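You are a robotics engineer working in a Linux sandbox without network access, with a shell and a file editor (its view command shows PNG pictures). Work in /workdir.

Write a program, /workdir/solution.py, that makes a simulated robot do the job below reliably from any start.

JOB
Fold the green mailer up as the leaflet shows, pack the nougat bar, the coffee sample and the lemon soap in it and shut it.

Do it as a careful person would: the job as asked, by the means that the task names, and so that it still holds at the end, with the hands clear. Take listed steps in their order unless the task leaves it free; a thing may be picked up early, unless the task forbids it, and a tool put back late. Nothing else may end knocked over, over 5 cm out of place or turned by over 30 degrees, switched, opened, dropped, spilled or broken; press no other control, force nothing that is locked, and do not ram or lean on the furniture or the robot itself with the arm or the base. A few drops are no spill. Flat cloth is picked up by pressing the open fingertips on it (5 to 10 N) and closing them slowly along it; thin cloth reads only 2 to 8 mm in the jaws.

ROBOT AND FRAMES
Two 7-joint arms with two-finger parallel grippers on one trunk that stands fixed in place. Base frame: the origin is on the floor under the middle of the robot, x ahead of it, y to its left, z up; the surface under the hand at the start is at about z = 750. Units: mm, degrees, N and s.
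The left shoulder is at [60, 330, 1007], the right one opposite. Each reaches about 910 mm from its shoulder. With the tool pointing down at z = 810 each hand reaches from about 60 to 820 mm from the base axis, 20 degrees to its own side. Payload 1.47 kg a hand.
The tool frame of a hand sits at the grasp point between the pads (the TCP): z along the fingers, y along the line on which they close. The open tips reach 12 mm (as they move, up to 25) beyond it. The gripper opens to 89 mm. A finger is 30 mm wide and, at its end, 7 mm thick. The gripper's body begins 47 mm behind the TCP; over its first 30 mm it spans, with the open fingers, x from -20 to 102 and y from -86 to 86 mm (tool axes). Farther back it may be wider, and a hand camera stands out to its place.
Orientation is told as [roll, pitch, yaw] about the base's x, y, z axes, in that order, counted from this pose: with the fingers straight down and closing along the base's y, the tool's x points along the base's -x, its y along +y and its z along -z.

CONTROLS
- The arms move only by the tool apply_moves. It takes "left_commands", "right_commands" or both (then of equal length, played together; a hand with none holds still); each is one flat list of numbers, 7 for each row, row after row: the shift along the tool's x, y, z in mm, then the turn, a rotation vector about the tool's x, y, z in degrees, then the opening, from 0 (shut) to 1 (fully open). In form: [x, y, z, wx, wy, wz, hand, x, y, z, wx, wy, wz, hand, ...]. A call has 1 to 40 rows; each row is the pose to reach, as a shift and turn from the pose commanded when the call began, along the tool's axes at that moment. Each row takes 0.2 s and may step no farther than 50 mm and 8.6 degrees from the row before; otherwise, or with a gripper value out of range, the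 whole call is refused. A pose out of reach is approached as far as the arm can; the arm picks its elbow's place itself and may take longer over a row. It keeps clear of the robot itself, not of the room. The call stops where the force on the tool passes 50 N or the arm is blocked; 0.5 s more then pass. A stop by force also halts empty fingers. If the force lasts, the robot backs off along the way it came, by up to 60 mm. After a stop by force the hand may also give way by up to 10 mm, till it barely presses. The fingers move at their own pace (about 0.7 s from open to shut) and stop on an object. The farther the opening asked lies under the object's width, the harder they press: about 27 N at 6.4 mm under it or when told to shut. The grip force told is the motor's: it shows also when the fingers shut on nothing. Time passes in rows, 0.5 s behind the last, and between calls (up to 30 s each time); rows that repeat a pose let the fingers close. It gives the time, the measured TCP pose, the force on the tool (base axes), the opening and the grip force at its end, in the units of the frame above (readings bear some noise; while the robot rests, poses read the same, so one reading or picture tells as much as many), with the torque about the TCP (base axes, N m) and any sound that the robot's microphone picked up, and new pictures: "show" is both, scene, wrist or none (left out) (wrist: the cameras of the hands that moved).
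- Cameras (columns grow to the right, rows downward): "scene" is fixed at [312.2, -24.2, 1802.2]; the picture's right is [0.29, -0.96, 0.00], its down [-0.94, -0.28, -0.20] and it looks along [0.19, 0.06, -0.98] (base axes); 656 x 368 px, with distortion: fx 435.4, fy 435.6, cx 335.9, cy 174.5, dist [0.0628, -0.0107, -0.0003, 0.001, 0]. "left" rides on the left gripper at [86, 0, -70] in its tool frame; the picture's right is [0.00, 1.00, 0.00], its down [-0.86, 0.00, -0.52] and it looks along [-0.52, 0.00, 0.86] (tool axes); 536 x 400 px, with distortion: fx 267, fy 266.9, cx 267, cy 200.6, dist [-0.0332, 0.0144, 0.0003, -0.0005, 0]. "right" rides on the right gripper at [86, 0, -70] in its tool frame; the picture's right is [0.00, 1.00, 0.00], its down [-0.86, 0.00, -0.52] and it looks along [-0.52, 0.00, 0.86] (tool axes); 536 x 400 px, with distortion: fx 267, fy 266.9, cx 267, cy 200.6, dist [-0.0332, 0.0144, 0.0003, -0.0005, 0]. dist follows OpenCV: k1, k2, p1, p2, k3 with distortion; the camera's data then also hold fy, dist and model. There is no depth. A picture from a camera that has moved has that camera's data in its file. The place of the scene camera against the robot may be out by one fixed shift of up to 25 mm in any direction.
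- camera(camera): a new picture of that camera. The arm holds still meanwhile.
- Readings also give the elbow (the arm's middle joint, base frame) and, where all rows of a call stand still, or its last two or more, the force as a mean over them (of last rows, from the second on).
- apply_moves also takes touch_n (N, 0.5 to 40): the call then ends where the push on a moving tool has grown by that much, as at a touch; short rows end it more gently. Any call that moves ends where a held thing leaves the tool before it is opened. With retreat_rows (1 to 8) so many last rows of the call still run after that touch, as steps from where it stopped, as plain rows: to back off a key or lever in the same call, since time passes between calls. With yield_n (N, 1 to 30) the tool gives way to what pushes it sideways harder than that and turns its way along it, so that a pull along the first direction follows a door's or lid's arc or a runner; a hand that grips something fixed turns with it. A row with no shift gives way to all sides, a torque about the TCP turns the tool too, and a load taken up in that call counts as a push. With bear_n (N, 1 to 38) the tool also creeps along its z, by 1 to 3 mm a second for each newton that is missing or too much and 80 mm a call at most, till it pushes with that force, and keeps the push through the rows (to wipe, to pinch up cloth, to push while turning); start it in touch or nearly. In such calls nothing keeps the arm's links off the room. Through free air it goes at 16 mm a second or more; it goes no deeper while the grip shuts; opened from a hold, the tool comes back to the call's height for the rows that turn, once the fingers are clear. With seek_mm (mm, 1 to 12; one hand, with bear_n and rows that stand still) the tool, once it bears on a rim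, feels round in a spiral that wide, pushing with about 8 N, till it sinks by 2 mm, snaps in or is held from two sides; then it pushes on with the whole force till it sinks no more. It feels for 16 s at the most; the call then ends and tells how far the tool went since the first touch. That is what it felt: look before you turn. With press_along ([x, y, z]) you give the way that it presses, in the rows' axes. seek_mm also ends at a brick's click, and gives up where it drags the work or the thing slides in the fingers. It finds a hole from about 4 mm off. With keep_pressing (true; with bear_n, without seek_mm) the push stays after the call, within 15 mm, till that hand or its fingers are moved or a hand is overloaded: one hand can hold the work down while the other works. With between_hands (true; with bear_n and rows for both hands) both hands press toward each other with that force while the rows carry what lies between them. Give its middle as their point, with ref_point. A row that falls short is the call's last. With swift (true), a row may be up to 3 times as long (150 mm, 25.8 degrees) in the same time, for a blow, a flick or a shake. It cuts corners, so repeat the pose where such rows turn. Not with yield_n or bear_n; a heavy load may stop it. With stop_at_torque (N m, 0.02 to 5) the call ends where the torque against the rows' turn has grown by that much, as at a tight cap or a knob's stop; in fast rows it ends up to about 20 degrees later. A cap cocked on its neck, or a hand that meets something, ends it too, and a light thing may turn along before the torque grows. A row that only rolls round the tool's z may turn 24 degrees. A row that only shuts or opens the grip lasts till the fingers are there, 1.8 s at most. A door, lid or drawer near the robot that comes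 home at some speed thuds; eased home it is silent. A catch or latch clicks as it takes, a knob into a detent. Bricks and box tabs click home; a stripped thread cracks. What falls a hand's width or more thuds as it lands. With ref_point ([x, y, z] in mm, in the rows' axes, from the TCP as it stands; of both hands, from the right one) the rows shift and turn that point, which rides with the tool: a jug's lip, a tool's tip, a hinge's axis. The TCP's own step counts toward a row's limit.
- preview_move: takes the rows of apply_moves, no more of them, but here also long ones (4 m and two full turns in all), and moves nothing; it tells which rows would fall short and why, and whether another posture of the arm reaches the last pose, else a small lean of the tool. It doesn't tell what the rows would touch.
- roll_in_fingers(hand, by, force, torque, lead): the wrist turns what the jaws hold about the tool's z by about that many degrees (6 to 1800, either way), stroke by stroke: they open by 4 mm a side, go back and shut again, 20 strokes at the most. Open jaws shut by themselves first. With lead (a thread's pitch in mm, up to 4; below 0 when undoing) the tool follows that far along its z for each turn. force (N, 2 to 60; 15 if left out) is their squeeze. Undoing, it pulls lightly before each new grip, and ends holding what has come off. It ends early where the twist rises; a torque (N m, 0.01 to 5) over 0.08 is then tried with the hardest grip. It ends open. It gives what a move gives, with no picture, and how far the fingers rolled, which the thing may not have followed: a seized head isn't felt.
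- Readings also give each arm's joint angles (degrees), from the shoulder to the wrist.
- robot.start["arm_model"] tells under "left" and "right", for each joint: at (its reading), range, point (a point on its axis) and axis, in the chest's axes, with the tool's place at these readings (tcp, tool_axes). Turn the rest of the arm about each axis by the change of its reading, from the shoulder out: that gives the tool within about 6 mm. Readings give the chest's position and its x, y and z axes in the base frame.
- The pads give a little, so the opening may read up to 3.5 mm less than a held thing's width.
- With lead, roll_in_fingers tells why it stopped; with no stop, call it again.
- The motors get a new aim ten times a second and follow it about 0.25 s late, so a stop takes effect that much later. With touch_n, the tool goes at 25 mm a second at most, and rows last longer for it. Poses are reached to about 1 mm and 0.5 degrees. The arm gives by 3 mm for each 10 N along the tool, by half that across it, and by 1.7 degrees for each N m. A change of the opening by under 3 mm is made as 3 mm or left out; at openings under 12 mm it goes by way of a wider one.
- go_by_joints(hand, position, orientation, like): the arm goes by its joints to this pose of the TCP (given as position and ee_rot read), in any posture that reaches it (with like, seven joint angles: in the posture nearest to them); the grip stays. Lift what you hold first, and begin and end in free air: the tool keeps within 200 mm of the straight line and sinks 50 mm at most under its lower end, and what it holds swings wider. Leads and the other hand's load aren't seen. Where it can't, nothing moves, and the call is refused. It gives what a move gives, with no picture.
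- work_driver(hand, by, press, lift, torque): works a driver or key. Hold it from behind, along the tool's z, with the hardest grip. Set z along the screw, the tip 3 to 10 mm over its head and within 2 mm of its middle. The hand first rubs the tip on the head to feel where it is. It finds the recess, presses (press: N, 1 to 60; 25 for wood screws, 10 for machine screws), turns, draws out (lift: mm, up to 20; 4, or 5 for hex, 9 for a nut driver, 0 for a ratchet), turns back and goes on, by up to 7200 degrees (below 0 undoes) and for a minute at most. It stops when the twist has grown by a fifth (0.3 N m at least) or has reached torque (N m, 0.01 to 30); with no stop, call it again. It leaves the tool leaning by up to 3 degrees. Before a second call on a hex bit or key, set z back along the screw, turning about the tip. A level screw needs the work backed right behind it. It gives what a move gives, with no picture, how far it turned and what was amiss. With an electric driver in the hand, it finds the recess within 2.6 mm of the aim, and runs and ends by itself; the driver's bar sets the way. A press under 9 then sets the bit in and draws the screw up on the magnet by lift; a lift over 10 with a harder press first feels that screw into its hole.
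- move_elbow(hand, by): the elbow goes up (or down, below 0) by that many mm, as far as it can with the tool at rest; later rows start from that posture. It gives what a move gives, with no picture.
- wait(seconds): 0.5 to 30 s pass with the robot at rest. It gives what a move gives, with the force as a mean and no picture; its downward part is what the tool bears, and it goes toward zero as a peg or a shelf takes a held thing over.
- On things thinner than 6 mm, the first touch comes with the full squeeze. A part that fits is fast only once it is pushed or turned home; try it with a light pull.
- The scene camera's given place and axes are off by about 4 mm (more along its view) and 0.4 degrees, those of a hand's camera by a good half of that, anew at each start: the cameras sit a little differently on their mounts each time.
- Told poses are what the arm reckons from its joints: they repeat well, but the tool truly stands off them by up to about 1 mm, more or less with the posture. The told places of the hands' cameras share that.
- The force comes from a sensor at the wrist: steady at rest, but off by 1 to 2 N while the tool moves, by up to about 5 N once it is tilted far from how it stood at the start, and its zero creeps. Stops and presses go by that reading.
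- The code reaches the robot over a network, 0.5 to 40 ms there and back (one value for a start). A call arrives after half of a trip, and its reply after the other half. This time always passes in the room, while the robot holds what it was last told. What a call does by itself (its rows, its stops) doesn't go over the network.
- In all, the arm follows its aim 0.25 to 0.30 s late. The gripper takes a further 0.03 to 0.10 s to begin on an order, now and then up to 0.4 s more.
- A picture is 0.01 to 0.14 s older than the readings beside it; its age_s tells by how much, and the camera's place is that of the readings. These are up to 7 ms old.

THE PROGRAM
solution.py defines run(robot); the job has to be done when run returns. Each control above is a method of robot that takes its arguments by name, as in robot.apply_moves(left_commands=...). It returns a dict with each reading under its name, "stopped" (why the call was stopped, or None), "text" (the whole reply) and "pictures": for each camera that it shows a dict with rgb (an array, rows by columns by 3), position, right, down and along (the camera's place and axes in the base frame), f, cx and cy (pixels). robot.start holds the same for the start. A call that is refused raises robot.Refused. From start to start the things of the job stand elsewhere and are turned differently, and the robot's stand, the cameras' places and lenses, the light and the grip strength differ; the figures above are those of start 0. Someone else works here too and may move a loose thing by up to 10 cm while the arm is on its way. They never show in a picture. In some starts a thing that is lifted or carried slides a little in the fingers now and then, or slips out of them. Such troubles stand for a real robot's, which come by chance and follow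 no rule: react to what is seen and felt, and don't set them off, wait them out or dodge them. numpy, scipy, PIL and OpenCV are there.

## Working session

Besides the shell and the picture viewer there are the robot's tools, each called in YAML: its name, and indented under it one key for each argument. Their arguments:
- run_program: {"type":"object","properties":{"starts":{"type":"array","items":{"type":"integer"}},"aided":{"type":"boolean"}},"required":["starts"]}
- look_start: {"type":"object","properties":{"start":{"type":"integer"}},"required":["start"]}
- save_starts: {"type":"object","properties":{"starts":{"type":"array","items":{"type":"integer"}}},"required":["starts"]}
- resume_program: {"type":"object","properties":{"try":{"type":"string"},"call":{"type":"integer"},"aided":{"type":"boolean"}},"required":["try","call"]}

Start 0 reads:
clock: 0.0
left_position: [429.0, 173.0, 1049.5]
left_ee_rot: [0.0, 0.0, -0.1]
left_ft_force: [0.0, 0.0, 0.0]
left_moment: [0.0, 0.0, 0.0]
left_opening: 88.8
left_finger_force: 0.1
left_joint angles: [39.5, -15.7, -14.4, 119.0, -4.0, 76.2, -153.5]
left_elbow: [45.1, 359.1, 1303.1]
right_position: [407.7, -219.1, 1051.7]
right_ee_rot: [0.0, -0.1, 0.0]
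right_ft_force: [0.0, 0.0, 0.0]
right_moment: [0.0, 0.0, 0.0]
right_opening: 88.8
right_finger_force: 0.0
right_joint angles: [78.2, -35.7, -45.6, 123.7, -24.8, 83.6, -138.5]
right_elbow: [68.1, -475.8, 1265.9]
chest position: [-0.0, 0.1, 1007.0]
chest axes: [[1.0, -0.0002, 0.0], [0.0002, 1.0, 0.0], [0.0, 0.0, 1.0]]
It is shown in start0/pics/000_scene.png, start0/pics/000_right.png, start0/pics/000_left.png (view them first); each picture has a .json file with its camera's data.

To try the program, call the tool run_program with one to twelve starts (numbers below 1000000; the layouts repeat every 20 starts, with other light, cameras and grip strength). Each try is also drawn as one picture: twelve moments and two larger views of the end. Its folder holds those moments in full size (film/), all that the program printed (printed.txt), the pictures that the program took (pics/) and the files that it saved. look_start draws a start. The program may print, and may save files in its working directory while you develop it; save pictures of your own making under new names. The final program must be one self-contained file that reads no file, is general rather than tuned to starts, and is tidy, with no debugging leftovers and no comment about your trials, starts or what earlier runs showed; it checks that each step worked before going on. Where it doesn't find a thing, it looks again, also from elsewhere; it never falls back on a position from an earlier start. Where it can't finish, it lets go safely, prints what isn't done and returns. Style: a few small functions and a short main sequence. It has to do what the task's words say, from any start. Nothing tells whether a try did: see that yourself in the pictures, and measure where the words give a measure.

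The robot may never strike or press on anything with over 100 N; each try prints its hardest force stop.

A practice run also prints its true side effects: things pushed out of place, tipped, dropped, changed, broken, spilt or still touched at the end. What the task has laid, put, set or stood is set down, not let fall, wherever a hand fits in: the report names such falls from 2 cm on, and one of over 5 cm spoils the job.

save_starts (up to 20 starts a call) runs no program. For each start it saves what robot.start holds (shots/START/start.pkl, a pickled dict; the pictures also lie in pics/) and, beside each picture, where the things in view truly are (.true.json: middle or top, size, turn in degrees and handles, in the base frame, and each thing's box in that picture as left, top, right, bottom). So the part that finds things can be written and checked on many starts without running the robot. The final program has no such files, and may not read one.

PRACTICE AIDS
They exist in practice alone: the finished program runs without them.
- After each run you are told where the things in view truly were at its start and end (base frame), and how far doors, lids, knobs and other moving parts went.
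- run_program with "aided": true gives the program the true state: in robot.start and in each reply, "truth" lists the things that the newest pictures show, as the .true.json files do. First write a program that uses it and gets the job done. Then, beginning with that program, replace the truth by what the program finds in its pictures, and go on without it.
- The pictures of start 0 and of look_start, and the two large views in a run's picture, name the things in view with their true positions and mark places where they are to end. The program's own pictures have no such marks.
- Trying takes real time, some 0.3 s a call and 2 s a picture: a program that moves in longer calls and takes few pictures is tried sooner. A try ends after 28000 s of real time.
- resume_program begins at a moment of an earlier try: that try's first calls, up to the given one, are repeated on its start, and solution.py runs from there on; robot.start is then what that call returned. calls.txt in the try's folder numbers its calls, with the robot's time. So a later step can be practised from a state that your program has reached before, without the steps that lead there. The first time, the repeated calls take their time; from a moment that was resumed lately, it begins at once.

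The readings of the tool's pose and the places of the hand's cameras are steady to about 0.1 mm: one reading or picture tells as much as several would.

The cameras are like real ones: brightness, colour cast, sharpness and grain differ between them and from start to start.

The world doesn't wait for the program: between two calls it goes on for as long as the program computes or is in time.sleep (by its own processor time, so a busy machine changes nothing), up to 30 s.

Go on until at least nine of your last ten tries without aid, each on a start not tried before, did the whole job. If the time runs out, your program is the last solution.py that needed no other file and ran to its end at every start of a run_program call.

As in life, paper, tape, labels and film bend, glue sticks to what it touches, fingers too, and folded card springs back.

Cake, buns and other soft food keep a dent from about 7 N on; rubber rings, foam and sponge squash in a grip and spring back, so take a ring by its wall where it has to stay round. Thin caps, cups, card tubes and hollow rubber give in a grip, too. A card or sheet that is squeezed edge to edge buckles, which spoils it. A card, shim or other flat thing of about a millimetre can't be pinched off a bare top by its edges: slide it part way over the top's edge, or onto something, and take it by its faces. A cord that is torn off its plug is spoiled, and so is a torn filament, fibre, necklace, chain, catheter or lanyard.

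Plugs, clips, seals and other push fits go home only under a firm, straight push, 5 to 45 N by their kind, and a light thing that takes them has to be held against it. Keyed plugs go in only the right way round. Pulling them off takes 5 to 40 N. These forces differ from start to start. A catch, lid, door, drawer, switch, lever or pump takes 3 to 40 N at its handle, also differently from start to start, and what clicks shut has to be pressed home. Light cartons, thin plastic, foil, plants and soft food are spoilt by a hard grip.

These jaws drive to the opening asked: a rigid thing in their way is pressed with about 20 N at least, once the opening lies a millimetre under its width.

```bash
cd /workdir; ls -laR . | head -50; cat start0/pics/*.json; nproc; free -g; python3 -c "import cv2, scipy, numpy; print(cv2.__version__, scipy.__version__, numpy.__version__)"; pip list 2>/dev/null
```

```text
.:
total 16
drwxr-xr-x  4 agent agent 4096 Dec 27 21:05 .
drwxr-xr-x 22 root  root  4096 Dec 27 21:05 ..
drwxr-xr-x  2 agent agent 4096 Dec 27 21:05 pics
drwxr-xr-x  3 agent agent 4096 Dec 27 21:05 start0

./pics:
total 8
drwxr-xr-x 2 agent agent 4096 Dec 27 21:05 .
drwxr-xr-x 4 agent agent 4096 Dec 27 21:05 ..

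./start0:
total 12
drwxr-xr-x 3 agent agent 4096 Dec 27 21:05 .
drwxr-xr-x 4 agent agent 4096 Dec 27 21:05 ..
drwxr-xr-x 2 agent agent 4096 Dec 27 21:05 pics

./start0/pics:
total 992
drwxr-xr-x 2 agent agent   4096 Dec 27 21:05 .
drwxr-xr-x 3 agent agent   4096 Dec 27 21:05 ..
-rw-r--r-- 1 agent agent    273 Jan  1  1970 000_left.json
-rw-r--r-- 1 agent agent 318809 Jan  1  1970 000_left.png
-rw-r--r-- 1 agent agent    272 Jan  1  1970 000_right.json
-rw-r--r-- 1 agent agent 268074 Jan  1  1970 000_right.png
-rw-r--r-- 1 agent agent    273 Jan  1  1970 000_scene.json
-rw-r--r-- 1 agent agent 401476 Jan  1  1970 000_scene.png
{"position": [342.9, 173.3, 1120.5], "right": [0.0032, 1.0, 0.0009], "down": [0.8564, -0.0033, 0.5163], "along": [0.5163, -0.0009, -0.8564], "f": 267.0, "cx": 267.0, "cy": 200.6, "fy": 266.9, "dist": [-0.0332, 0.0144, 0.0003, -0.0005, 0], "model": "radial", "age_s": 0.133}{"position": [321.9, -219.2, 1121.9], "right": [0.0017, 1.0, 0.0012], "down": [0.8558, -0.0021, 0.5174], "along": [0.5174, 0.0002, -0.8558], "f": 267.0, "cx": 267.0, "cy": 200.6, "fy": 266.9, "dist": [-0.0332, 0.0144, 0.0003, -0.0005, 0], "model": "radial", "age_s": 0.11}{"position": [312.2, -24.2, 1802.2], "right": [0.2908, -0.9568, 0.0], "down": [-0.9379, -0.285, -0.1978], "along": [0.1893, 0.0575, -0.9802], "f": 435.4, "cx": 335.9, "cy": 174.5, "fy": 435.6, "dist": [0.0628, -0.0107, -0.0003, 0.001, 0], "model": "radial", "age_s": 0.106}2
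               total        used        free      shared  buff/cache   available
Mem:               3           0           3           0           0           3
Swap:              0           0           0
4.12.0 1.16.1 2.3.5
```

View /workdir/start0/pics/000_scene.png

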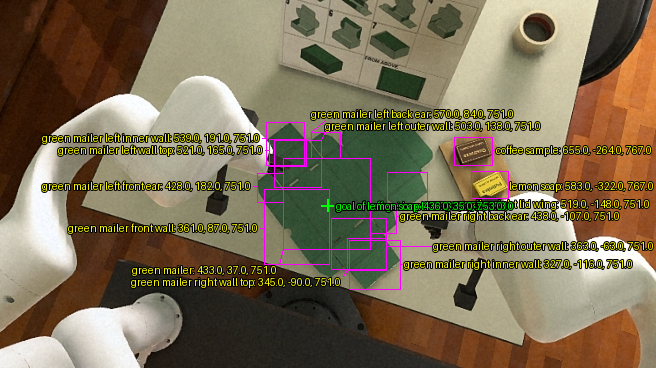

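View /workdir/start0/pics/000_right.png

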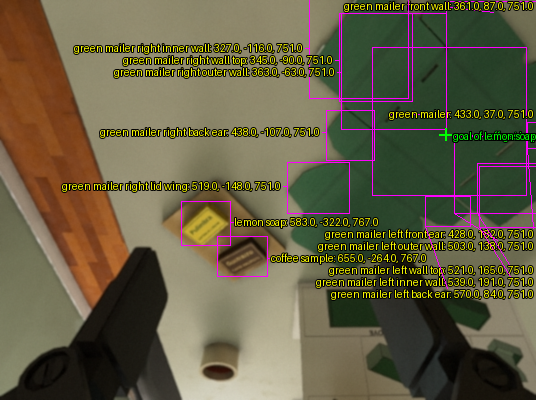

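View /workdir/start0/pics/000_left.png

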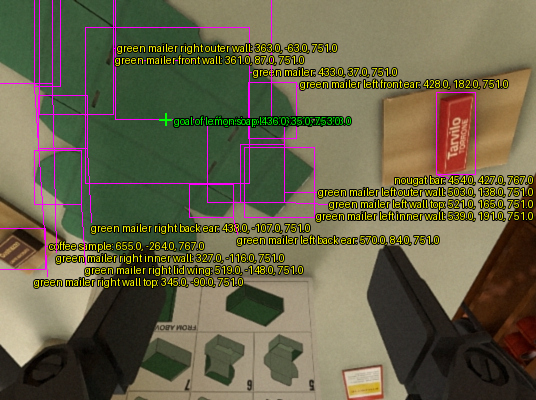

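save_starts:
  starts: [0,1,2,3,4,5,6,7,8,9,10,11,12,13,14,15,16,17,18,19]

```text
shots/0: start.pkl, pics/000_scene.true.json, pics/000_right.true.json, pics/000_left.true.json
shots/1: start.pkl, pics/000_scene.true.json, pics/000_right.true.json, pics/000_left.true.json
shots/2: start.pkl, pics/000_scene.true.json, pics/000_right.true.json, pics/000_left.true.json
shots/3: start.pkl, pics/000_scene.true.json, pics/000_right.true.json, pics/000_left.true.json
shots/4: start.pkl, pics/000_scene.true.json, pics/000_right.true.json, pics/000_left.true.json
shots/5: start.pkl, pics/000_scene.true.json, pics/000_right.true.json, pics/000_left.true.json
shots/6: start.pkl, pics/000_scene.true.json, pics/000_right.true.json, pics/000_left.true.json
shots/7: start.pkl, pics/000_scene.true.json, pics/000_right.true.json, pics/000_left.true.json
shots/8: start.pkl, pics/000_scene.true.json, pics/000_right.true.json, pics/000_left.true.json
shots/9: start.pkl, pics/000_scene.true.json, pics/000_right.true.json, pics/000_left.true.json
shots/10: start.pkl, pics/000_scene.true.json, pics/000_right.true.json, pics/000_left.true.json
shots/11: start.pkl, pics/000_scene.true.json, pics/000_right.true.json, pics/000_left.true.json
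shots/12: start.pkl, pics/000_scene.true.json, pics/000_right.true.json, pics/000_left.true.json
shots/13: start.pkl, pics/000_scene.true.json, pics/000_right.true.json, pics/000_left.true.json
shots/14: start.pkl, pics/000_scene.true.json, pics/000_right.true.json, pics/000_left.true.json
shots/15: start.pkl, pics/000_scene.true.json, pics/000_right.true.json, pics/000_left.true.json
shots/16: start.pkl, pics/000_scene.true.json, pics/000_right.true.json, pics/000_left.true.json
shots/17: start.pkl, pics/000_scene.true.json, pics/000_right.true.json, pics/000_left.true.json
shots/18: start.pkl, pics/000_scene.true.json, pics/000_right.true.json, pics/000_left.true.json
shots/19: start.pkl, pics/000_scene.true.json, pics/000_right.true.json, pics/000_left.true.json
```

```bash
cd /workdir; ls -R shots/0; python3 - <<'E'
import pickle,json
s=pickle.load(open('shots/0/start.pkl','rb'))
for k,v in s.items():
    if k!='pictures': print(k, v)
print({k:(v if k!='rgb' else v.shape) for k,v in s['pictures']['scene'].items()})
for c in ['scene','left']:
    t=json.load(open(f'shots/0/pics/000_{c}.true.json'))
    print(type(t))
    for x in (t if isinstance(t,list) else t.items()): print(x)
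E
```

```text
shots/0:
pics
start.pkl

shots/0/pics:
000_left.json
000_left.png
000_left.true.json
000_right.json
000_right.png
000_right.true.json
000_scene.json
000_scene.png
000_scene.true.json
stopped None
text clock: 0.0
left_position: [429.0, 173.0, 1049.5]
left_ee_rot: [0.0, 0.0, -0.1]
left_ft_force: [0.0, 0.0, 0.0]
left_moment: [0.0, 0.0, 0.0]
left_opening: 88.8
left_finger_force: 0.1
left_joint angles: [39.5, -15.7, -14.4, 119.0, -4.0, 76.2, -153.5]
left_elbow: [45.1, 359.1, 1303.1]
right_position: [407.7, -219.1, 1051.7]
right_ee_rot: [0.0, -0.1, 0.0]
right_ft_force: [0.0, 0.0, 0.0]
right_moment: [0.0, 0.0, 0.0]
right_opening: 88.8
right_finger_force: 0.0
right_joint angles: [78.2, -35.7, -45.6, 123.7, -24.8, 83.6, -138.5]
right_elbow: [68.1, -475.8, 1265.9]
chest position: [-0.0, 0.1, 1007.0]
chest axes: [[1.0, -0.0002, 0.0], [0.0002, 1.0, 0.0], [0.0, 0.0, 1.0]]
clock 0.0
left_position [429.0, 173.0, 1049.5]
left_ee_rot [0.0, 0.0, -0.1]
left_ft_force [0.0, 0.0, 0.0]
left_moment [0.0, 0.0, 0.0]
left_opening 88.8
left_finger_force 0.1
left_joint angles [39.5, -15.7, -14.4, 119.0, -4.0, 76.2, -153.5]
left_elbow [45.1, 359.1, 1303.1]
right_position [407.7, -219.1, 1051.7]
right_ee_rot [0.0, -0.1, 0.0]
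right_ft_force [0.0, 0.0, 0.0]
right_moment [0.0, 0.0, 0.0]
right_opening 88.8
right_finger_force 0.0
right_joint angles [78.2, -35.7, -45.6, 123.7, -24.8, 83.6, -138.5]
right_elbow [68.1, -475.8, 1265.9]
chest position [-0.0, 0.1, 1007.0]
chest axes [[1.0, -0.0002, 0.0], [0.0002, 1.0, 0.0], [0.0, 0.0, 1.0]]
arm_model {'left': {'at': [39.54, -15.7, -14.38, 119.04, -4.0, 76.24, -153.49], 'range': [[-175.0, 175.0], [-116.0, 118.0], [-175.0, 175.0], [-3.0, 181.0], [-175.0, 175.0], [-95.0, 178.0], [-175.0, 175.0]], 'point': [[60.0, 330.0, 0.0], [60.0, 330.0, 0.0], [-1.1, 380.5, 282.1], [44.9, 359.3, 295.8], [361.2, 206.8, 289.3], [361.2, 206.8, 289.3], [429.1, 172.8, 192.3]], 'axis': [[0.0, 0.0, -1.0], [0.6366, 0.7712, 0.0], [0.2086, -0.1722, -0.9627], [0.4323, 0.8992, -0.0672], [-0.8683, 0.4352, 0.2383], [0.4482, 0.8939, 0.0006], [0.0001, -0.0007, 1.0]], 'slides': [False, False, False, False, False, False, False], 'tcp': [429.1, 172.9, 42.5], 'tool_axes': [[-1.0, 0.0021, 0.0001], [0.0021, 1.0, 0.0007], [-0.0001, 0.0007, -1.0]]}, 'right': {'at': [78.2, -35.7, -45.57, 123.65, -24.8, 83.6, -138.52], 'range': [[-175.0, 175.0], [-116.0, 118.0], [-175.0, 175.0], [-3.0, 181.0], [-175.0, 175.0], [-95.0, 178.0], [-175.0, 175.0]], 'point': [[60.0, -330.0, 0.0], [60.0, -330.0, 0.0], [25.0, -497.3, 238.0], [67.8, -475.8, 259.4], [350.3, -269.6, 291.6], [350.3, -269.6, 291.6], [407.3, -219.2, 194.7]], 'axis': [[0.0, 0.0, 1.0], [-0.9789, 0.2045, 0.0], [-0.1193, -0.5711, 0.8121], [-0.5666, 0.7109, 0.4167], [0.7448, 0.6581, -0.1101], [-0.6622, 0.7493, -0.0002], [0.0012, 0.0008, -1.0]], 'slides': [False, False, False, False, False, False, False], 'tcp': [407.5, -219.1, 44.9], 'tool_axes': [[-1.0, 0.0003, -0.0012], [0.0003, 1.0, 0.0008], [0.0012, 0.0008, -1.0]]}}
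{'position': array([ 312.2,  -24.2, 1802.2]), 'right': array([ 0.2908, -0.9568,  0.    ]), 'down': array([-0.9379, -0.285 , -0.1978]), 'along': array([ 0.1893,  0.0575, -0.9802]), 'f': 435.4, 'cx': 335.9, 'cy': 174.5, 'fy': 435.6, 'dist': array([ 0.0628, -0.0107, -0.0003,  0.001 ,  0.    ]), 'model': 'radial', 'age_s': 0.106, 'rgb': (368, 656, 3)}
<class 'dict'>
('time_s', 0.0)
('things', [{'name': 'green mailer', 'centre': [433.0, 37.0, 751.0], 'size': [186.0, 118.0, 3.0], 'yaw': -125.0, 'tilt': 0, 'foot_top_z': [750.0, 753.0], 'box': [283, 158, 370, 249]}, {'name': 'nougat bar', 'centre': [454.0, 427.0, 767.0], 'size': [105.0, 32.0, 18.0], 'yaw': -165.0, 'tilt': 0, 'foot_top_z': [758.0, 776.0]}, {'name': 'green mailer inside', 'top': [436.0, 35.0, 753.0], 'size': [142.0, 91.0], 'yaw': -125.0}, {'name': 'coffee sample', 'centre': [655.0, -264.0, 767.0], 'size': [75.0, 48.0, 18.0], 'yaw': 125.0, 'tilt': 0, 'foot_top_z': [758.0, 776.0], 'box': [454, 137, 492, 165]}, {'name': 'lemon soap', 'centre': [583.0, -322.0, 767.0], 'size': [68.0, 44.0, 18.0], 'yaw': 134.0, 'tilt': 0, 'foot_top_z': [758.0, 776.0], 'box': [471, 171, 508, 198]}, {'name': 'green mailer left front ear', 'centre': [428.0, 182.0, 751.0], 'handles': [[443.0, 197.0, 751.0]], 'moves': 'turns', 'axis': [0.82, -0.57, 0.0], 'pivot': [411.0, 162.0, 751.0], 'now': -0.0, 'shut_open': [90.0, 0.0], 'box': [257, 173, 283, 202]}, {'name': 'green mailer left outer wall', 'centre': [503.0, 138.0, 751.0], 'moves': 'turns', 'axis': [0.82, -0.57, 0.0], 'pivot': [486.0, 114.0, 751.0], 'now': -0.0, 'shut_open': [90.0, 0.0], 'box': [274, 140, 321, 187]}, {'name': 'green mailer left wall top', 'centre': [521.0, 165.0, 751.0], 'moves': 'turns', 'axis': [0.82, -0.57, 0.0], 'pivot': [519.0, 162.0, 751.0], 'now': 0.0, 'shut_open':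 [90.0, 0.0], 'box': [269, 139, 306, 166]}, {'name': 'green mailer front wall', 'centre': [361.0, 87.0, 751.0], 'moves': 'turns', 'axis': [0.57, 0.82, 0.0], 'pivot': [385.0, 71.0, 751.0], 'now': 0.0, 'shut_open': [90.0, 0.0], 'box': [264, 189, 329, 264]}, {'name': 'green mailer left inner wall', 'centre': [539.0, 191.0, 751.0], 'handles': [[551.0, 208.0, 751.0]], 'moves': 'turns', 'axis': [0.82, -0.57, 0.0], 'pivot': [523.0, 167.0, 751.0], 'now': 0.0, 'shut_open': [90.0, 0.0], 'box': [266, 122, 304, 165]}, {'name': 'green mailer right back ear', 'centre': [438.0, -107.0, 751.0], 'handles': [[423.0, -122.0, 751.0]], 'moves': 'turns', 'axis': [-0.82, 0.57, 0.0], 'pivot': [455.0, -87.0, 751.0], 'now': 0.0, 'shut_open': [90.0, 0.0], 'box': [370, 203, 396, 233]}, {'name': 'green mailer right inner wall', 'centre': [327.0, -116.0, 751.0], 'handles': [[315.0, -133.0, 751.0]], 'moves': 'turns', 'axis': [-0.82, 0.57, 0.0], 'pivot': [343.0, -93.0, 751.0], 'now': 0.0, 'shut_open': [90.0, 0.0], 'box': [349, 240, 400, 289]}, {'name': 'green mailer right lid wing', 'centre': [519.0, -148.0, 751.0], 'handles': [[518.0, -171.0, 751.0]], 'moves': 'turns', 'axis': [-0.82, 0.57, 0.0], 'pivot': [529.0, -128.0, 751.0], 'now': 0.0, 'shut_open': [90.0, 0.0], 'box': [387, 172, 427, 204]}, {'name': 'green mailer right wall top', 'centre': [345.0, -90.0, 751.0], 'moves': 'turns', 'axis': [-0.82, 0.57, 0.0], 'pivot': [347.0, -87.0, 751.0], 'now': 0.0, 'shut_open': [90.0, 0.0], 'box': [347, 238, 386, 270]}, {'name': 'green mailer right outer wall', 'centre': [363.0, -63.0, 751.0], 'moves': 'turns', 'axis': [-0.82, 0.57, 0.0], 'pivot': [380.0, -39.0, 751.0], 'now': -0.0, 'shut_open': [90.0, 0.0], 'box': [331, 218, 386, 269]}, {'name': 'green mailer left back ear', 'centre': [570.0, 84.0, 751.0], 'handles':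 [[579.0, 103.0, 751.0]], 'moves': 'turns', 'axis': [0.82, -0.57, 0.0], 'pivot': [557.0, 61.0, 751.0], 'now': 0.0, 'shut_open': [90.0, 0.0], 'box': [311, 132, 340, 158]}])
<class 'dict'>
('time_s', 0.0)
('things', [{'name': 'green mailer', 'centre': [433.0, 37.0, 751.0], 'size': [186.0, 118.0, 3.0], 'yaw': -125.0, 'tilt': 0, 'foot_top_z': [750.0, 753.0], 'box': [85, 27, 249, 183]}, {'name': 'nougat bar', 'centre': [454.0, 427.0, 767.0], 'size': [105.0, 32.0, 18.0], 'yaw': -165.0, 'tilt': 0, 'foot_top_z': [758.0, 776.0], 'box': [436, 92, 475, 174]}, {'name': 'green mailer inside', 'top': [436.0, 35.0, 753.0], 'size': [142.0, 91.0], 'yaw': -125.0}, {'name': 'coffee sample', 'centre': [655.0, -264.0, 767.0], 'size': [75.0, 48.0, 18.0], 'yaw': 125.0, 'tilt': 0, 'foot_top_z': [758.0, 776.0], 'box': [-7, 228, 45, 269]}, {'name': 'lemon soap', 'centre': [583.0, -322.0, 767.0], 'size': [68.0, 44.0, 18.0], 'yaw': 134.0, 'tilt': 0, 'foot_top_z': [758.0, 776.0]}, {'name': 'green mailer left front ear', 'centre': [428.0, 182.0, 751.0], 'handles': [[443.0, 197.0, 751.0]], 'moves': 'turns', 'axis': [0.82, -0.57, 0.0], 'pivot': [411.0, 162.0, 751.0], 'now': -0.0, 'shut_open': [90.0, 0.0], 'box': [248, 82, 296, 138]}, {'name': 'green mailer left outer wall', 'centre': [503.0, 138.0, 751.0], 'moves': 'turns', 'axis': [0.82, -0.57, 0.0], 'pivot': [486.0, 114.0, 751.0], 'now': -0.0, 'shut_open': [90.0, 0.0], 'box': [207, 119, 284, 202]}, {'name': 'green mailer left wall top', 'centre': [521.0, 165.0, 751.0], 'moves': 'turns', 'axis': [0.82, -0.57, 0.0], 'pivot': [519.0, 162.0, 751.0], 'now': 0.0, 'shut_open': [90.0, 0.0], 'box': [240, 144, 284, 202]}, {'name': 'green mailer front wall', 'centre': [361.0, 87.0, 751.0], 'moves': 'turns', 'axis': [0.57, 0.82, 0.0], 'pivot': [385.0, 71.0, 751.0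], 'now': 0.0, 'shut_open': [90.0, 0.0], 'box': [115, -2, 271, 119]}, {'name': 'green mailer left inner wall', 'centre': [539.0, 191.0, 751.0], 'handles': [[551.0, 208.0, 751.0]], 'moves': 'turns', 'axis': [0.82, -0.57, 0.0], 'pivot': [523.0, 167.0, 751.0], 'now': 0.0, 'shut_open': [90.0, 0.0], 'box': [244, 147, 314, 217]}, {'name': 'green mailer right back ear', 'centre': [438.0, -107.0, 751.0], 'handles': [[423.0, -122.0, 751.0]], 'moves': 'turns', 'axis': [-0.82, 0.57, 0.0], 'pivot': [455.0, -87.0, 751.0], 'now': 0.0, 'shut_open': [90.0, 0.0], 'box': [38, 95, 87, 148]}, {'name': 'green mailer right inner wall', 'centre': [327.0, -116.0, 751.0], 'handles': [[315.0, -133.0, 751.0]], 'moves': 'turns', 'axis': [-0.82, 0.57, 0.0], 'pivot': [343.0, -93.0, 751.0], 'now': 0.0, 'shut_open': [90.0, 0.0], 'box': [-9, -2, 52, 83]}, {'name': 'green mailer right lid wing', 'centre': [519.0, -148.0, 751.0], 'handles': [[518.0, -171.0, 751.0]], 'moves': 'turns', 'axis': [-0.82, 0.57, 0.0], 'pivot': [529.0, -128.0, 751.0], 'now': 0.0, 'shut_open': [90.0, 0.0], 'box': [34, 150, 81, 204]}, {'name': 'green mailer right wall top', 'centre': [345.0, -90.0, 751.0], 'moves': 'turns', 'axis': [-0.82, 0.57, 0.0], 'pivot': [347.0, -87.0, 751.0], 'now': 0.0, 'shut_open': [90.0, 0.0], 'box': [34, -2, 60, 86]}, {'name': 'green mailer right outer wall', 'centre': [363.0, -63.0, 751.0], 'moves': 'turns', 'axis': [-0.82, 0.57, 0.0], 'pivot': [380.0, -39.0, 751.0], 'now': -0.0, 'shut_open': [90.0, 0.0], 'box': [39, -2, 113, 114]}, {'name': 'green mailer left back ear', 'centre': [570.0, 84.0, 751.0], 'handles': [[579.0, 103.0, 751.0]], 'moves': 'turns', 'axis': [0.82, -0.57, 0.0], 'pivot': [557.0, 61.0, 751.0], 'now': 0.0, 'shut_open': [90.0, 0.0], 'box': [189, 184, 233, 217]}])
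```

```bash
cd /workdir; mkdir -p v; python3 - <<'E'
import pickle,cv2,numpy as np
ims=[pickle.load(open(f'shots/{i}/start.pkl','rb'))['pictures']['scene']['rgb'] for i in range(20)]
print([i.shape for i in ims])
for k in range(0,20,6):
    g=ims[k:k+6]
    g=[cv2.putText(cv2.resize(a,(656,368)).copy(),str(k+j),(5,25),0,1,(255,255,0),2) for j,a in enumerate(g)]
    while len(g)<6: g.append(np.zeros_like(g[0]))
    cv2.imwrite(f'v/sc{k}.png',np.vstack([np.hstack(g[i:i+2]) for i in (0,2,4)])[...,::-1])
cv2.imwrite('v/s0.png',cv2.resize(ims[0][0:330,200:560],None,fx=3.5,fy=3.5,interpolation=cv2.INTER_CUBIC)[...,::-1])
E
```

```text
[(368, 656, 3), (368, 656, 3), (368, 656, 3), (368, 656, 3), (368, 656, 3), (368, 656, 3), (368, 656, 3), (368, 656, 3), (368, 656, 3), (368, 656, 3), (368, 656, 3), (368, 656, 3), (368, 656, 3), (368, 656, 3), (368, 656, 3), (368, 656, 3), (368, 656, 3), (368, 656, 3), (368, 656, 3), (368, 656, 3)]
```

View /workdir/v/s0.png

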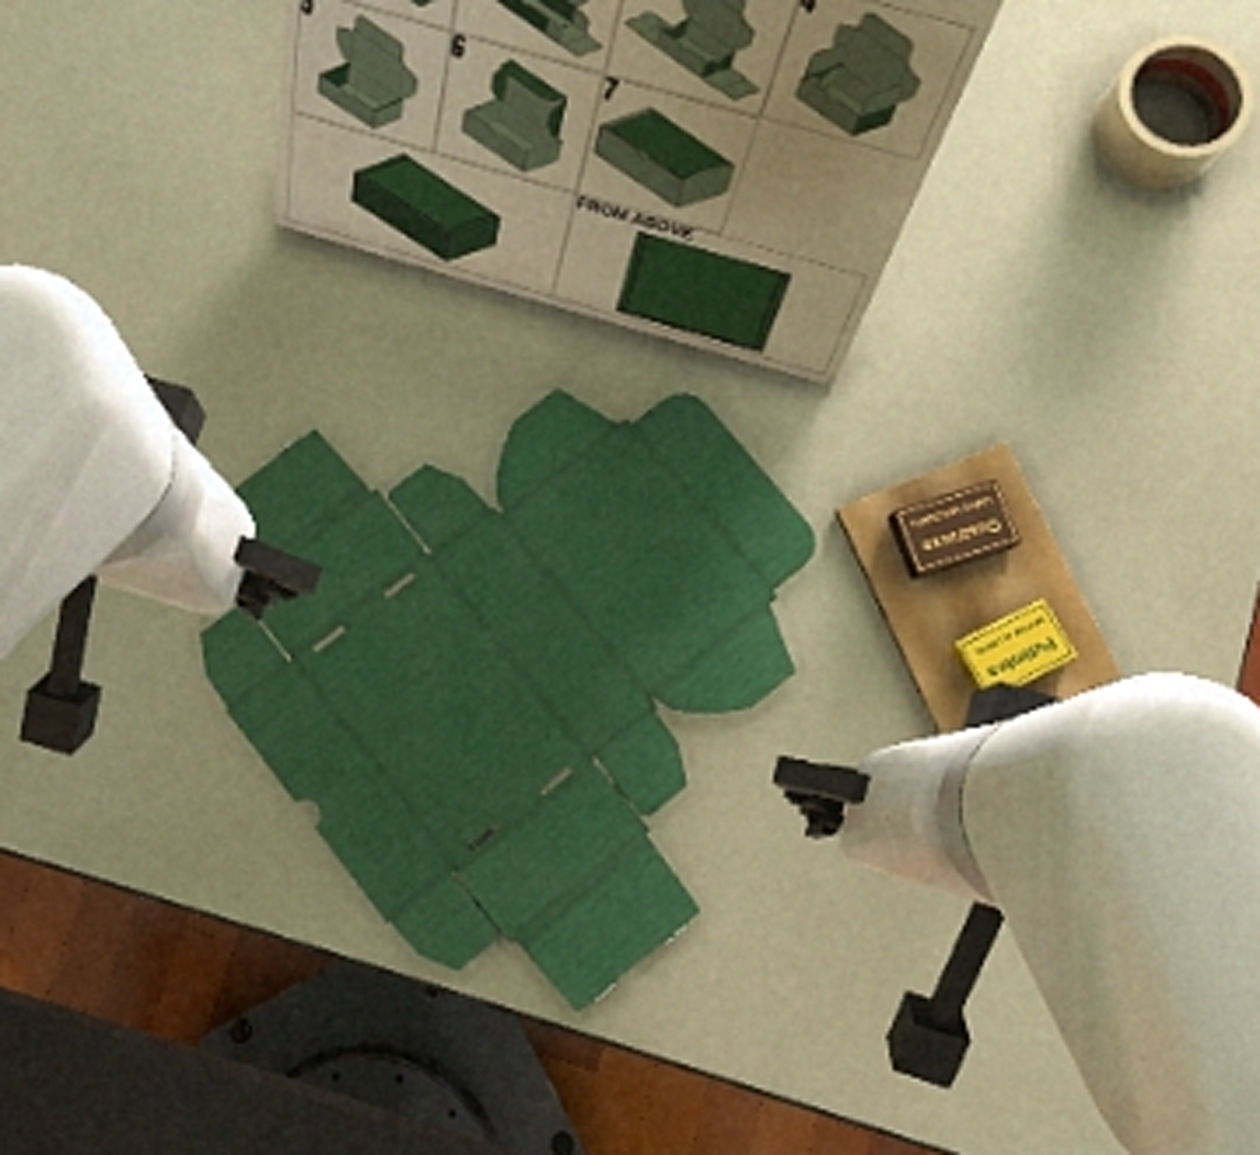

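View /workdir/v/sc0.png

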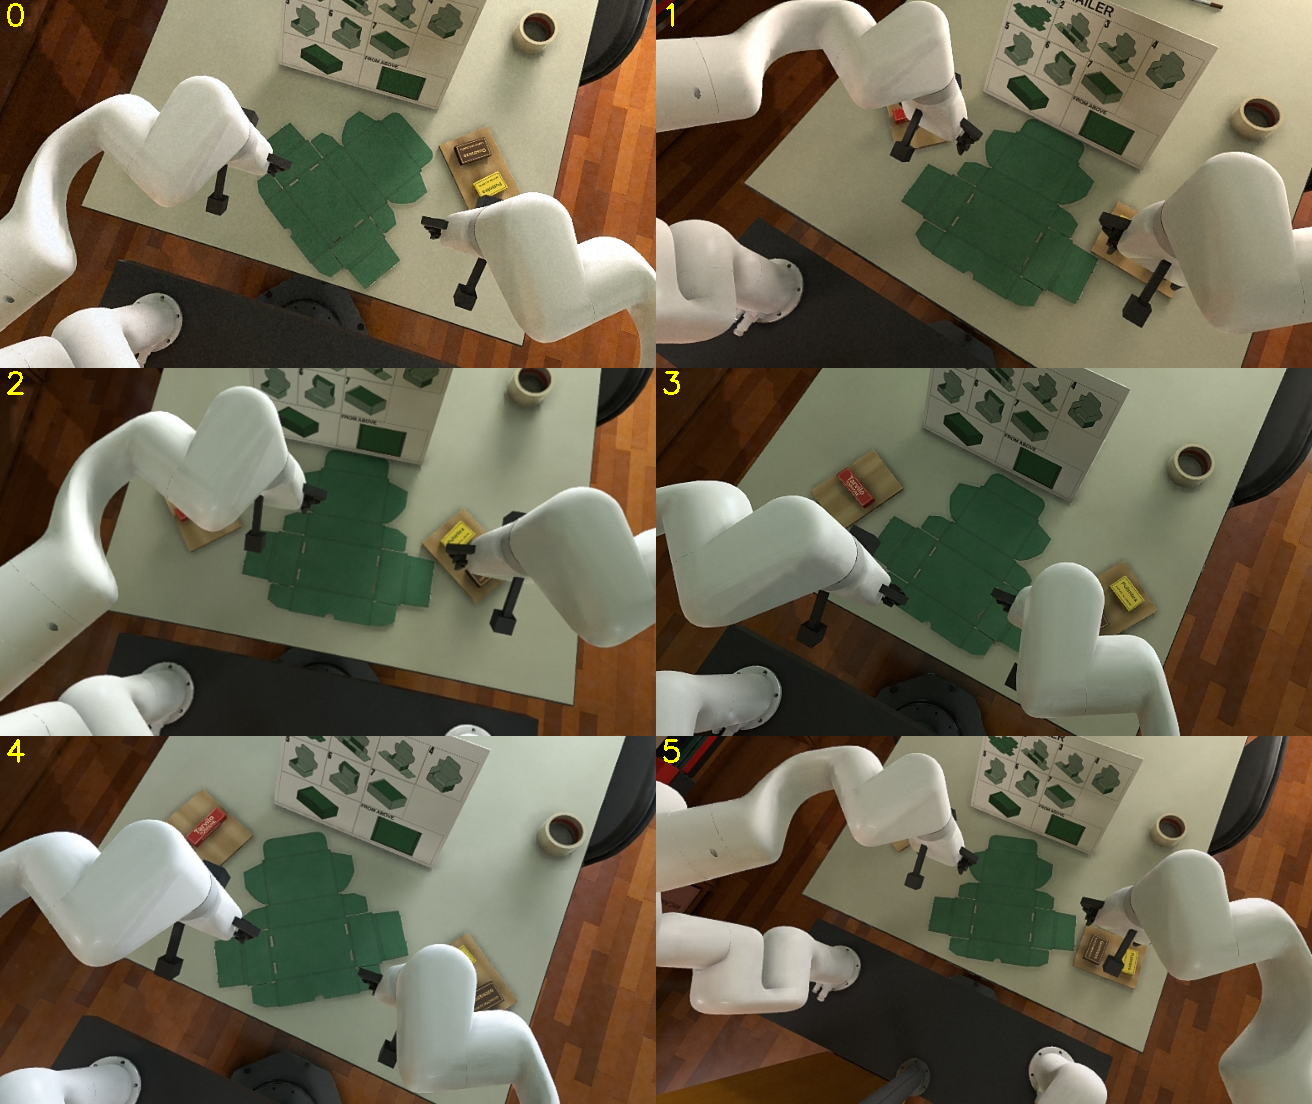

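```bash
cd /workdir; python3 - <<'E'
import pickle,json,numpy as np
names=set()
for i in range(20):
    s=pickle.load(open(f'shots/{i}/start.pkl','rb'))
    T={}
    for c in ['scene','left','right']:
        for t in json.load(open(f'shots/{i}/pics/000_{c}.true.json'))['things']:
            T[t['name']]=t; names.add(t['name'])
    print(i, ' | '.join(f"{n[:7]} {T[n]['centre']} {T[n]['size']} {T[n]['yaw']}" for n in ['green mailer','nougat bar','coffee sample','lemon soap'] if n in T))
    print('     ',s['left_position'],s['right_position'],s['chest position'],s['pictures']['scene']['position'])
print(names)
E
```

```text
0 green m [433.0, 37.0, 751.0] [186.0, 118.0, 3.0] -125.0 | nougat  [454.0, 427.0, 767.0] [105.0, 32.0, 18.0] -165.0 | coffee  [655.0, -264.0, 767.0] [75.0, 48.0, 18.0] 125.0 | lemon s [583.0, -322.0, 767.0] [68.0, 44.0, 18.0] 134.0
      [429.0, 173.0, 1049.5] [407.7, -219.1, 1051.7] [-0.0, 0.1, 1007.0] [ 312.2  -24.2 1802.2]
1 green m [401.0, 0.0, 751.0] [186.0, 118.0, 3.0] -90.0 | nougat  [548.0, 311.0, 767.0] [105.0, 32.0, 18.0] -42.0 | coffee  [522.0, -328.0, 767.0] [75.0, 48.0, 18.0] -6.0 | lemon s [524.0, -236.0, 767.0] [68.0, 44.0, 18.0] 3.0
      [440.6, 142.4, 984.2] [389.7, -249.8, 1049.2] [0.1, -0.2, 1006.8] [ 144.5 -139.9 1705.3]
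2 green m [397.0, 13.0, 751.0] [186.0, 118.0, 3.0] -89.0 | nougat  [477.0, 359.0, 767.0] [105.0, 32.0, 18.0] -48.0 | coffee  [454.0, -311.0, 767.0] [75.0, 48.0, 18.0] -43.0 | lemon s [512.0, -239.0, 767.0] [68.0, 44.0, 18.0] -34.0
      [445.2, 126.3, 1046.3] [400.8, -231.6, 1046.0] [0.0, 0.0, 1007.0] [ 244.2  -18.5 1751.4]
3 green m [473.0, 60.0, 751.0] [186.0, 118.0, 3.0] -96.0 | nougat  [563.0, 379.0, 767.0] [105.0, 32.0, 18.0] -112.0 | coffee  [548.0, -242.0, 767.0] [75.0, 48.0, 18.0] -128.0 | lemon s [624.0, -293.0, 767.0] [68.0, 44.0, 18.0] -119.0
      [369.4, 131.2, 1079.1] [442.2, -136.3, 1039.8] [-0.1, -0.0, 1007.1] [ 349.9  -95.7 1767.3]
4 green m [495.0, 72.0, 751.0] [186.0, 118.0, 3.0] -56.0 | nougat  [657.0, 424.0, 767.0] [105.0, 32.0, 18.0] -16.0 | coffee  [544.0, -314.0, 767.0] [75.0, 48.0, 18.0] -38.0 | lemon s [595.0, -238.0, 767.0] [68.0, 44.0, 18.0] -29.0
      [424.0, 185.7, 1070.2] [442.9, -135.5, 1003.0] [-0.0, 0.2, 1006.9] [ 341.9  -54.2 1768.5]
5 green m [374.0, -45.0, 751.0] [186.0, 118.0, 3.0] -73.0 | nougat  [554.0, 358.0, 767.0] [105.0, 32.0, 18.0] -115.0 | coffee  [410.0, -319.0, 767.0] [75.0, 48.0, 18.0] 179.0 | lemon s [415.0, -410.0, 767.0] [68.0, 44.0, 18.0] -172.0
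      [375.9, 108.4, 1069.1] [375.2, -271.0, 1092.3] [0.2, -0.1, 1006.9] [ 134.9 -110.1 1777.7]
6 green m [421.0, 24.0, 751.0] [186.0, 118.0, 3.0] -83.0 | nougat  [586.0, 359.0, 767.0] [105.0, 32.0, 18.0] -164.0 | coffee  [582.0, -306.0, 767.0] [75.0, 48.0, 18.0] 167.0 | lemon s [568.0, -397.0, 767.0] [68.0, 44.0, 18.0] 176.0
      [433.5, 161.8, 1013.8] [424.6, -183.7, 1023.2] [0.0, -0.2, 1006.9] [ 318.6 -328.1 1742.2]
7 green m [430.0, -49.0, 751.0] [186.0, 118.0, 3.0] -91.0 | nougat  [425.0, 345.0, 767.0] [105.0, 32.0, 18.0] -65.0 | coffee  [410.0, -419.0, 767.0] [75.0, 48.0, 18.0] -102.0 | lemon s [501.0, -432.0, 767.0] [68.0, 44.0, 18.0] -93.0
      [383.6, 79.5, 1066.4] [436.2, -397.0, 1091.2] [-0.0, -0.1, 1007.1] [  88.1 -168.9 2119.4]
8 green m [415.0, 31.0, 751.0] [186.0, 118.0, 3.0] -76.0 | nougat  [558.0, 364.0, 767.0] [105.0, 32.0, 18.0] 176.0 | coffee  [626.0, -290.0, 767.0] [75.0, 48.0, 18.0] 152.0 | lemon s [589.0, -374.0, 767.0] [68.0, 44.0, 18.0] 161.0
      [426.5, 179.5, 1001.0] [396.8, -238.1, 1045.7] [-0.0, 0.1, 1007.1] [ 283.8 -132.6 1787.9]
9 green m [445.0, 29.0, 751.0] [186.0, 118.0, 3.0] -70.0 | nougat  [620.0, 418.0, 767.0] [105.0, 32.0, 18.0] -64.0 | coffee  [537.0, -358.0, 767.0] [75.0, 48.0, 18.0] 38.0 | lemon s [475.0, -290.0, 767.0] [68.0, 44.0, 18.0] 47.0
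      [420.2, 194.5, 1062.7] [422.5, -188.7, 1015.4] [-0.2, -0.1, 1007.0] [ 294.7 -254.6 1761.1]
10 green m [368.0, -86.0, 751.0] [186.0, 118.0, 3.0] -95.0 | nougat  [516.0, 357.0, 767.0] [105.0, 32.0, 18.0] -24.0 | coffee  [415.0, -406.0, 767.0] [75.0, 48.0, 18.0] -64.0 | lemon s [495.0, -360.0, 767.0] [68.0, 44.0, 18.0] -55.0
      [387.2, 54.7, 1080.2] [412.8, -338.8, 1054.8] [-0.2, -0.0, 1006.8] [ 102.1   -8.6 1752. ]
11 green m [530.0, 62.0, 751.0] [186.0, 118.0, 3.0] -101.0 | nougat  [632.0, 489.0, 767.0] [105.0, 32.0, 18.0] -69.0 | coffee  [618.0, -163.0, 767.0] [75.0, 48.0, 18.0] 155.0 | lemon s [584.0, -248.0, 767.0] [68.0, 44.0, 18.0] 164.0
      [392.1, 245.8, 1068.0] [437.0, -151.8, 1011.9] [0.0, -0.2, 1007.2] [ 279.4  152.4 1756.7]
12 green m [519.0, 157.0, 751.0] [186.0, 118.0, 3.0] -70.0 | nougat  [562.0, 483.0, 767.0] [105.0, 32.0, 18.0] 119.0 | coffee  [708.0, -210.0, 767.0] [75.0, 48.0, 18.0] 78.0 | lemon s [617.0, -197.0, 767.0] [68.0, 44.0, 18.0] 87.0
      [405.5, 222.7, 1050.8] [442.0, -137.5, 1042.1] [0.1, 0.0, 1007.0] [ 241.3 -133.3 2095.9]
13 green m [397.0, 216.0, 751.0] [186.0, 118.0, 3.0] -66.0 | nougat  [567.0, 599.0, 767.0] [105.0, 32.0, 18.0] 162.0 | coffee  [479.0, -133.0, 767.0] [75.0, 48.0, 18.0] 122.0 | lemon s [405.0, -188.0, 767.0] [68.0, 44.0, 18.0] 131.0
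      [424.4, 449.9, 1004.0] [462.7, -3.6, 1075.0] [-0.0, -0.0, 1006.8] [ 250.4  102.6 1808.8]
14 green m [477.0, 40.0, 751.0] [186.0, 118.0, 3.0] -70.0 | nougat  [505.0, 400.0, 767.0] [105.0, 32.0, 18.0] -87.0 | coffee  [601.0, -349.0, 767.0] [75.0, 48.0, 18.0] -64.0 | lemon s [681.0, -304.0, 767.0] [68.0, 44.0, 18.0] -55.0
      [439.3, 146.4, 989.5] [492.1, -249.7, 984.5] [-0.1, -0.1, 1006.9] [ 329.9  -76.1 1798.8]
15 green m [402.0, -50.0, 751.0] [186.0, 118.0, 3.0] 20.0 | nougat  [509.0, 295.0, 767.0] [105.0, 32.0, 18.0] -108.0 | coffee  [440.0, -307.0, 767.0] [75.0, 48.0, 18.0] -155.0 | lemon s [485.0, -388.0, 767.0] [68.0, 44.0, 18.0] -146.0
      [452.8, 96.5, 1013.7] [380.2, -318.3, 1077.3] [-0.0, -0.1, 1007.0] [ 133.4 -174.3 1729.1]
16 green m [387.0, 22.0, 751.0] [186.0, 118.0, 3.0] -85.0 | nougat  [530.0, 375.0, 767.0] [105.0, 32.0, 18.0] -58.0 | coffee  [548.0, -289.0, 767.0] [75.0, 48.0, 18.0] -152.0 | lemon s [596.0, -367.0, 767.0] [68.0, 44.0, 18.0] -143.0
      [436.5, 154.5, 1036.0] [417.7, -198.8, 1052.1] [-0.1, -0.2, 1007.1] [ 116.9 -363.7 2107.5]
17 green m [427.0, 79.0, 751.0] [186.0, 118.0, 3.0] -109.0 | nougat  [591.0, 457.0, 767.0] [105.0, 32.0, 18.0] 106.0 | coffee  [428.0, -224.0, 767.0] [75.0, 48.0, 18.0] -98.0 | lemon s [519.0, -231.0, 767.0] [68.0, 44.0, 18.0] -89.0
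      [426.3, 180.1, 1045.1] [375.5, -112.8, 1075.4] [0.0, 0.0, 1007.1] [ 149.1  755.2 1415.4]
18 green m [385.0, 72.0, 751.0] [186.0, 118.0, 3.0] -83.0 | nougat  [564.0, 410.0, 767.0] [105.0, 32.0, 18.0] 18.0 | coffee  [507.0, -224.0, 767.0] [75.0, 48.0, 18.0] -103.0 | lemon s [598.0, -238.0, 767.0] [68.0, 44.0, 18.0] -94.0
      [411.9, 211.3, 1092.2] [369.3, -129.6, 1072.3] [0.0, 0.0, 1006.9] [ 235.6 -199.5 1728.7]
19 green m [435.0, 9.0, 751.0] [186.0, 118.0, 3.0] -84.0 | nougat  [524.0, 352.0, 767.0] [105.0, 32.0, 18.0] 99.0 | coffee  [514.0, -423.0, 767.0] [75.0, 48.0, 18.0] 5.0 | lemon s [499.0, -332.0, 767.0] [68.0, 44.0, 18.0] 14.0
      [450.3, 107.2, 983.3] [404.4, -279.8, 1041.7] [0.2, -0.1, 1007.1] [ 266.3  195.6 1767.4]
{'green mailer tuck flap', 'green mailer lid', 'nougat bar', 'green mailer left outer wall', 'green mailer left lid wing', 'lemon soap', 'green mailer back wall', 'green mailer right wall top', 'green mailer left wall top', 'green mailer left back ear', 'green mailer right lid wing', 'green mailer right inner wall', 'coffee sample', 'green mailer right back ear', 'green mailer right front ear', 'green mailer right outer wall', 'green mailer inside', 'green mailer left front ear', 'green mailer', 'left sample board', 'right sample board', 'green mailer front wall', 'green mailer left inner wall'}
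```

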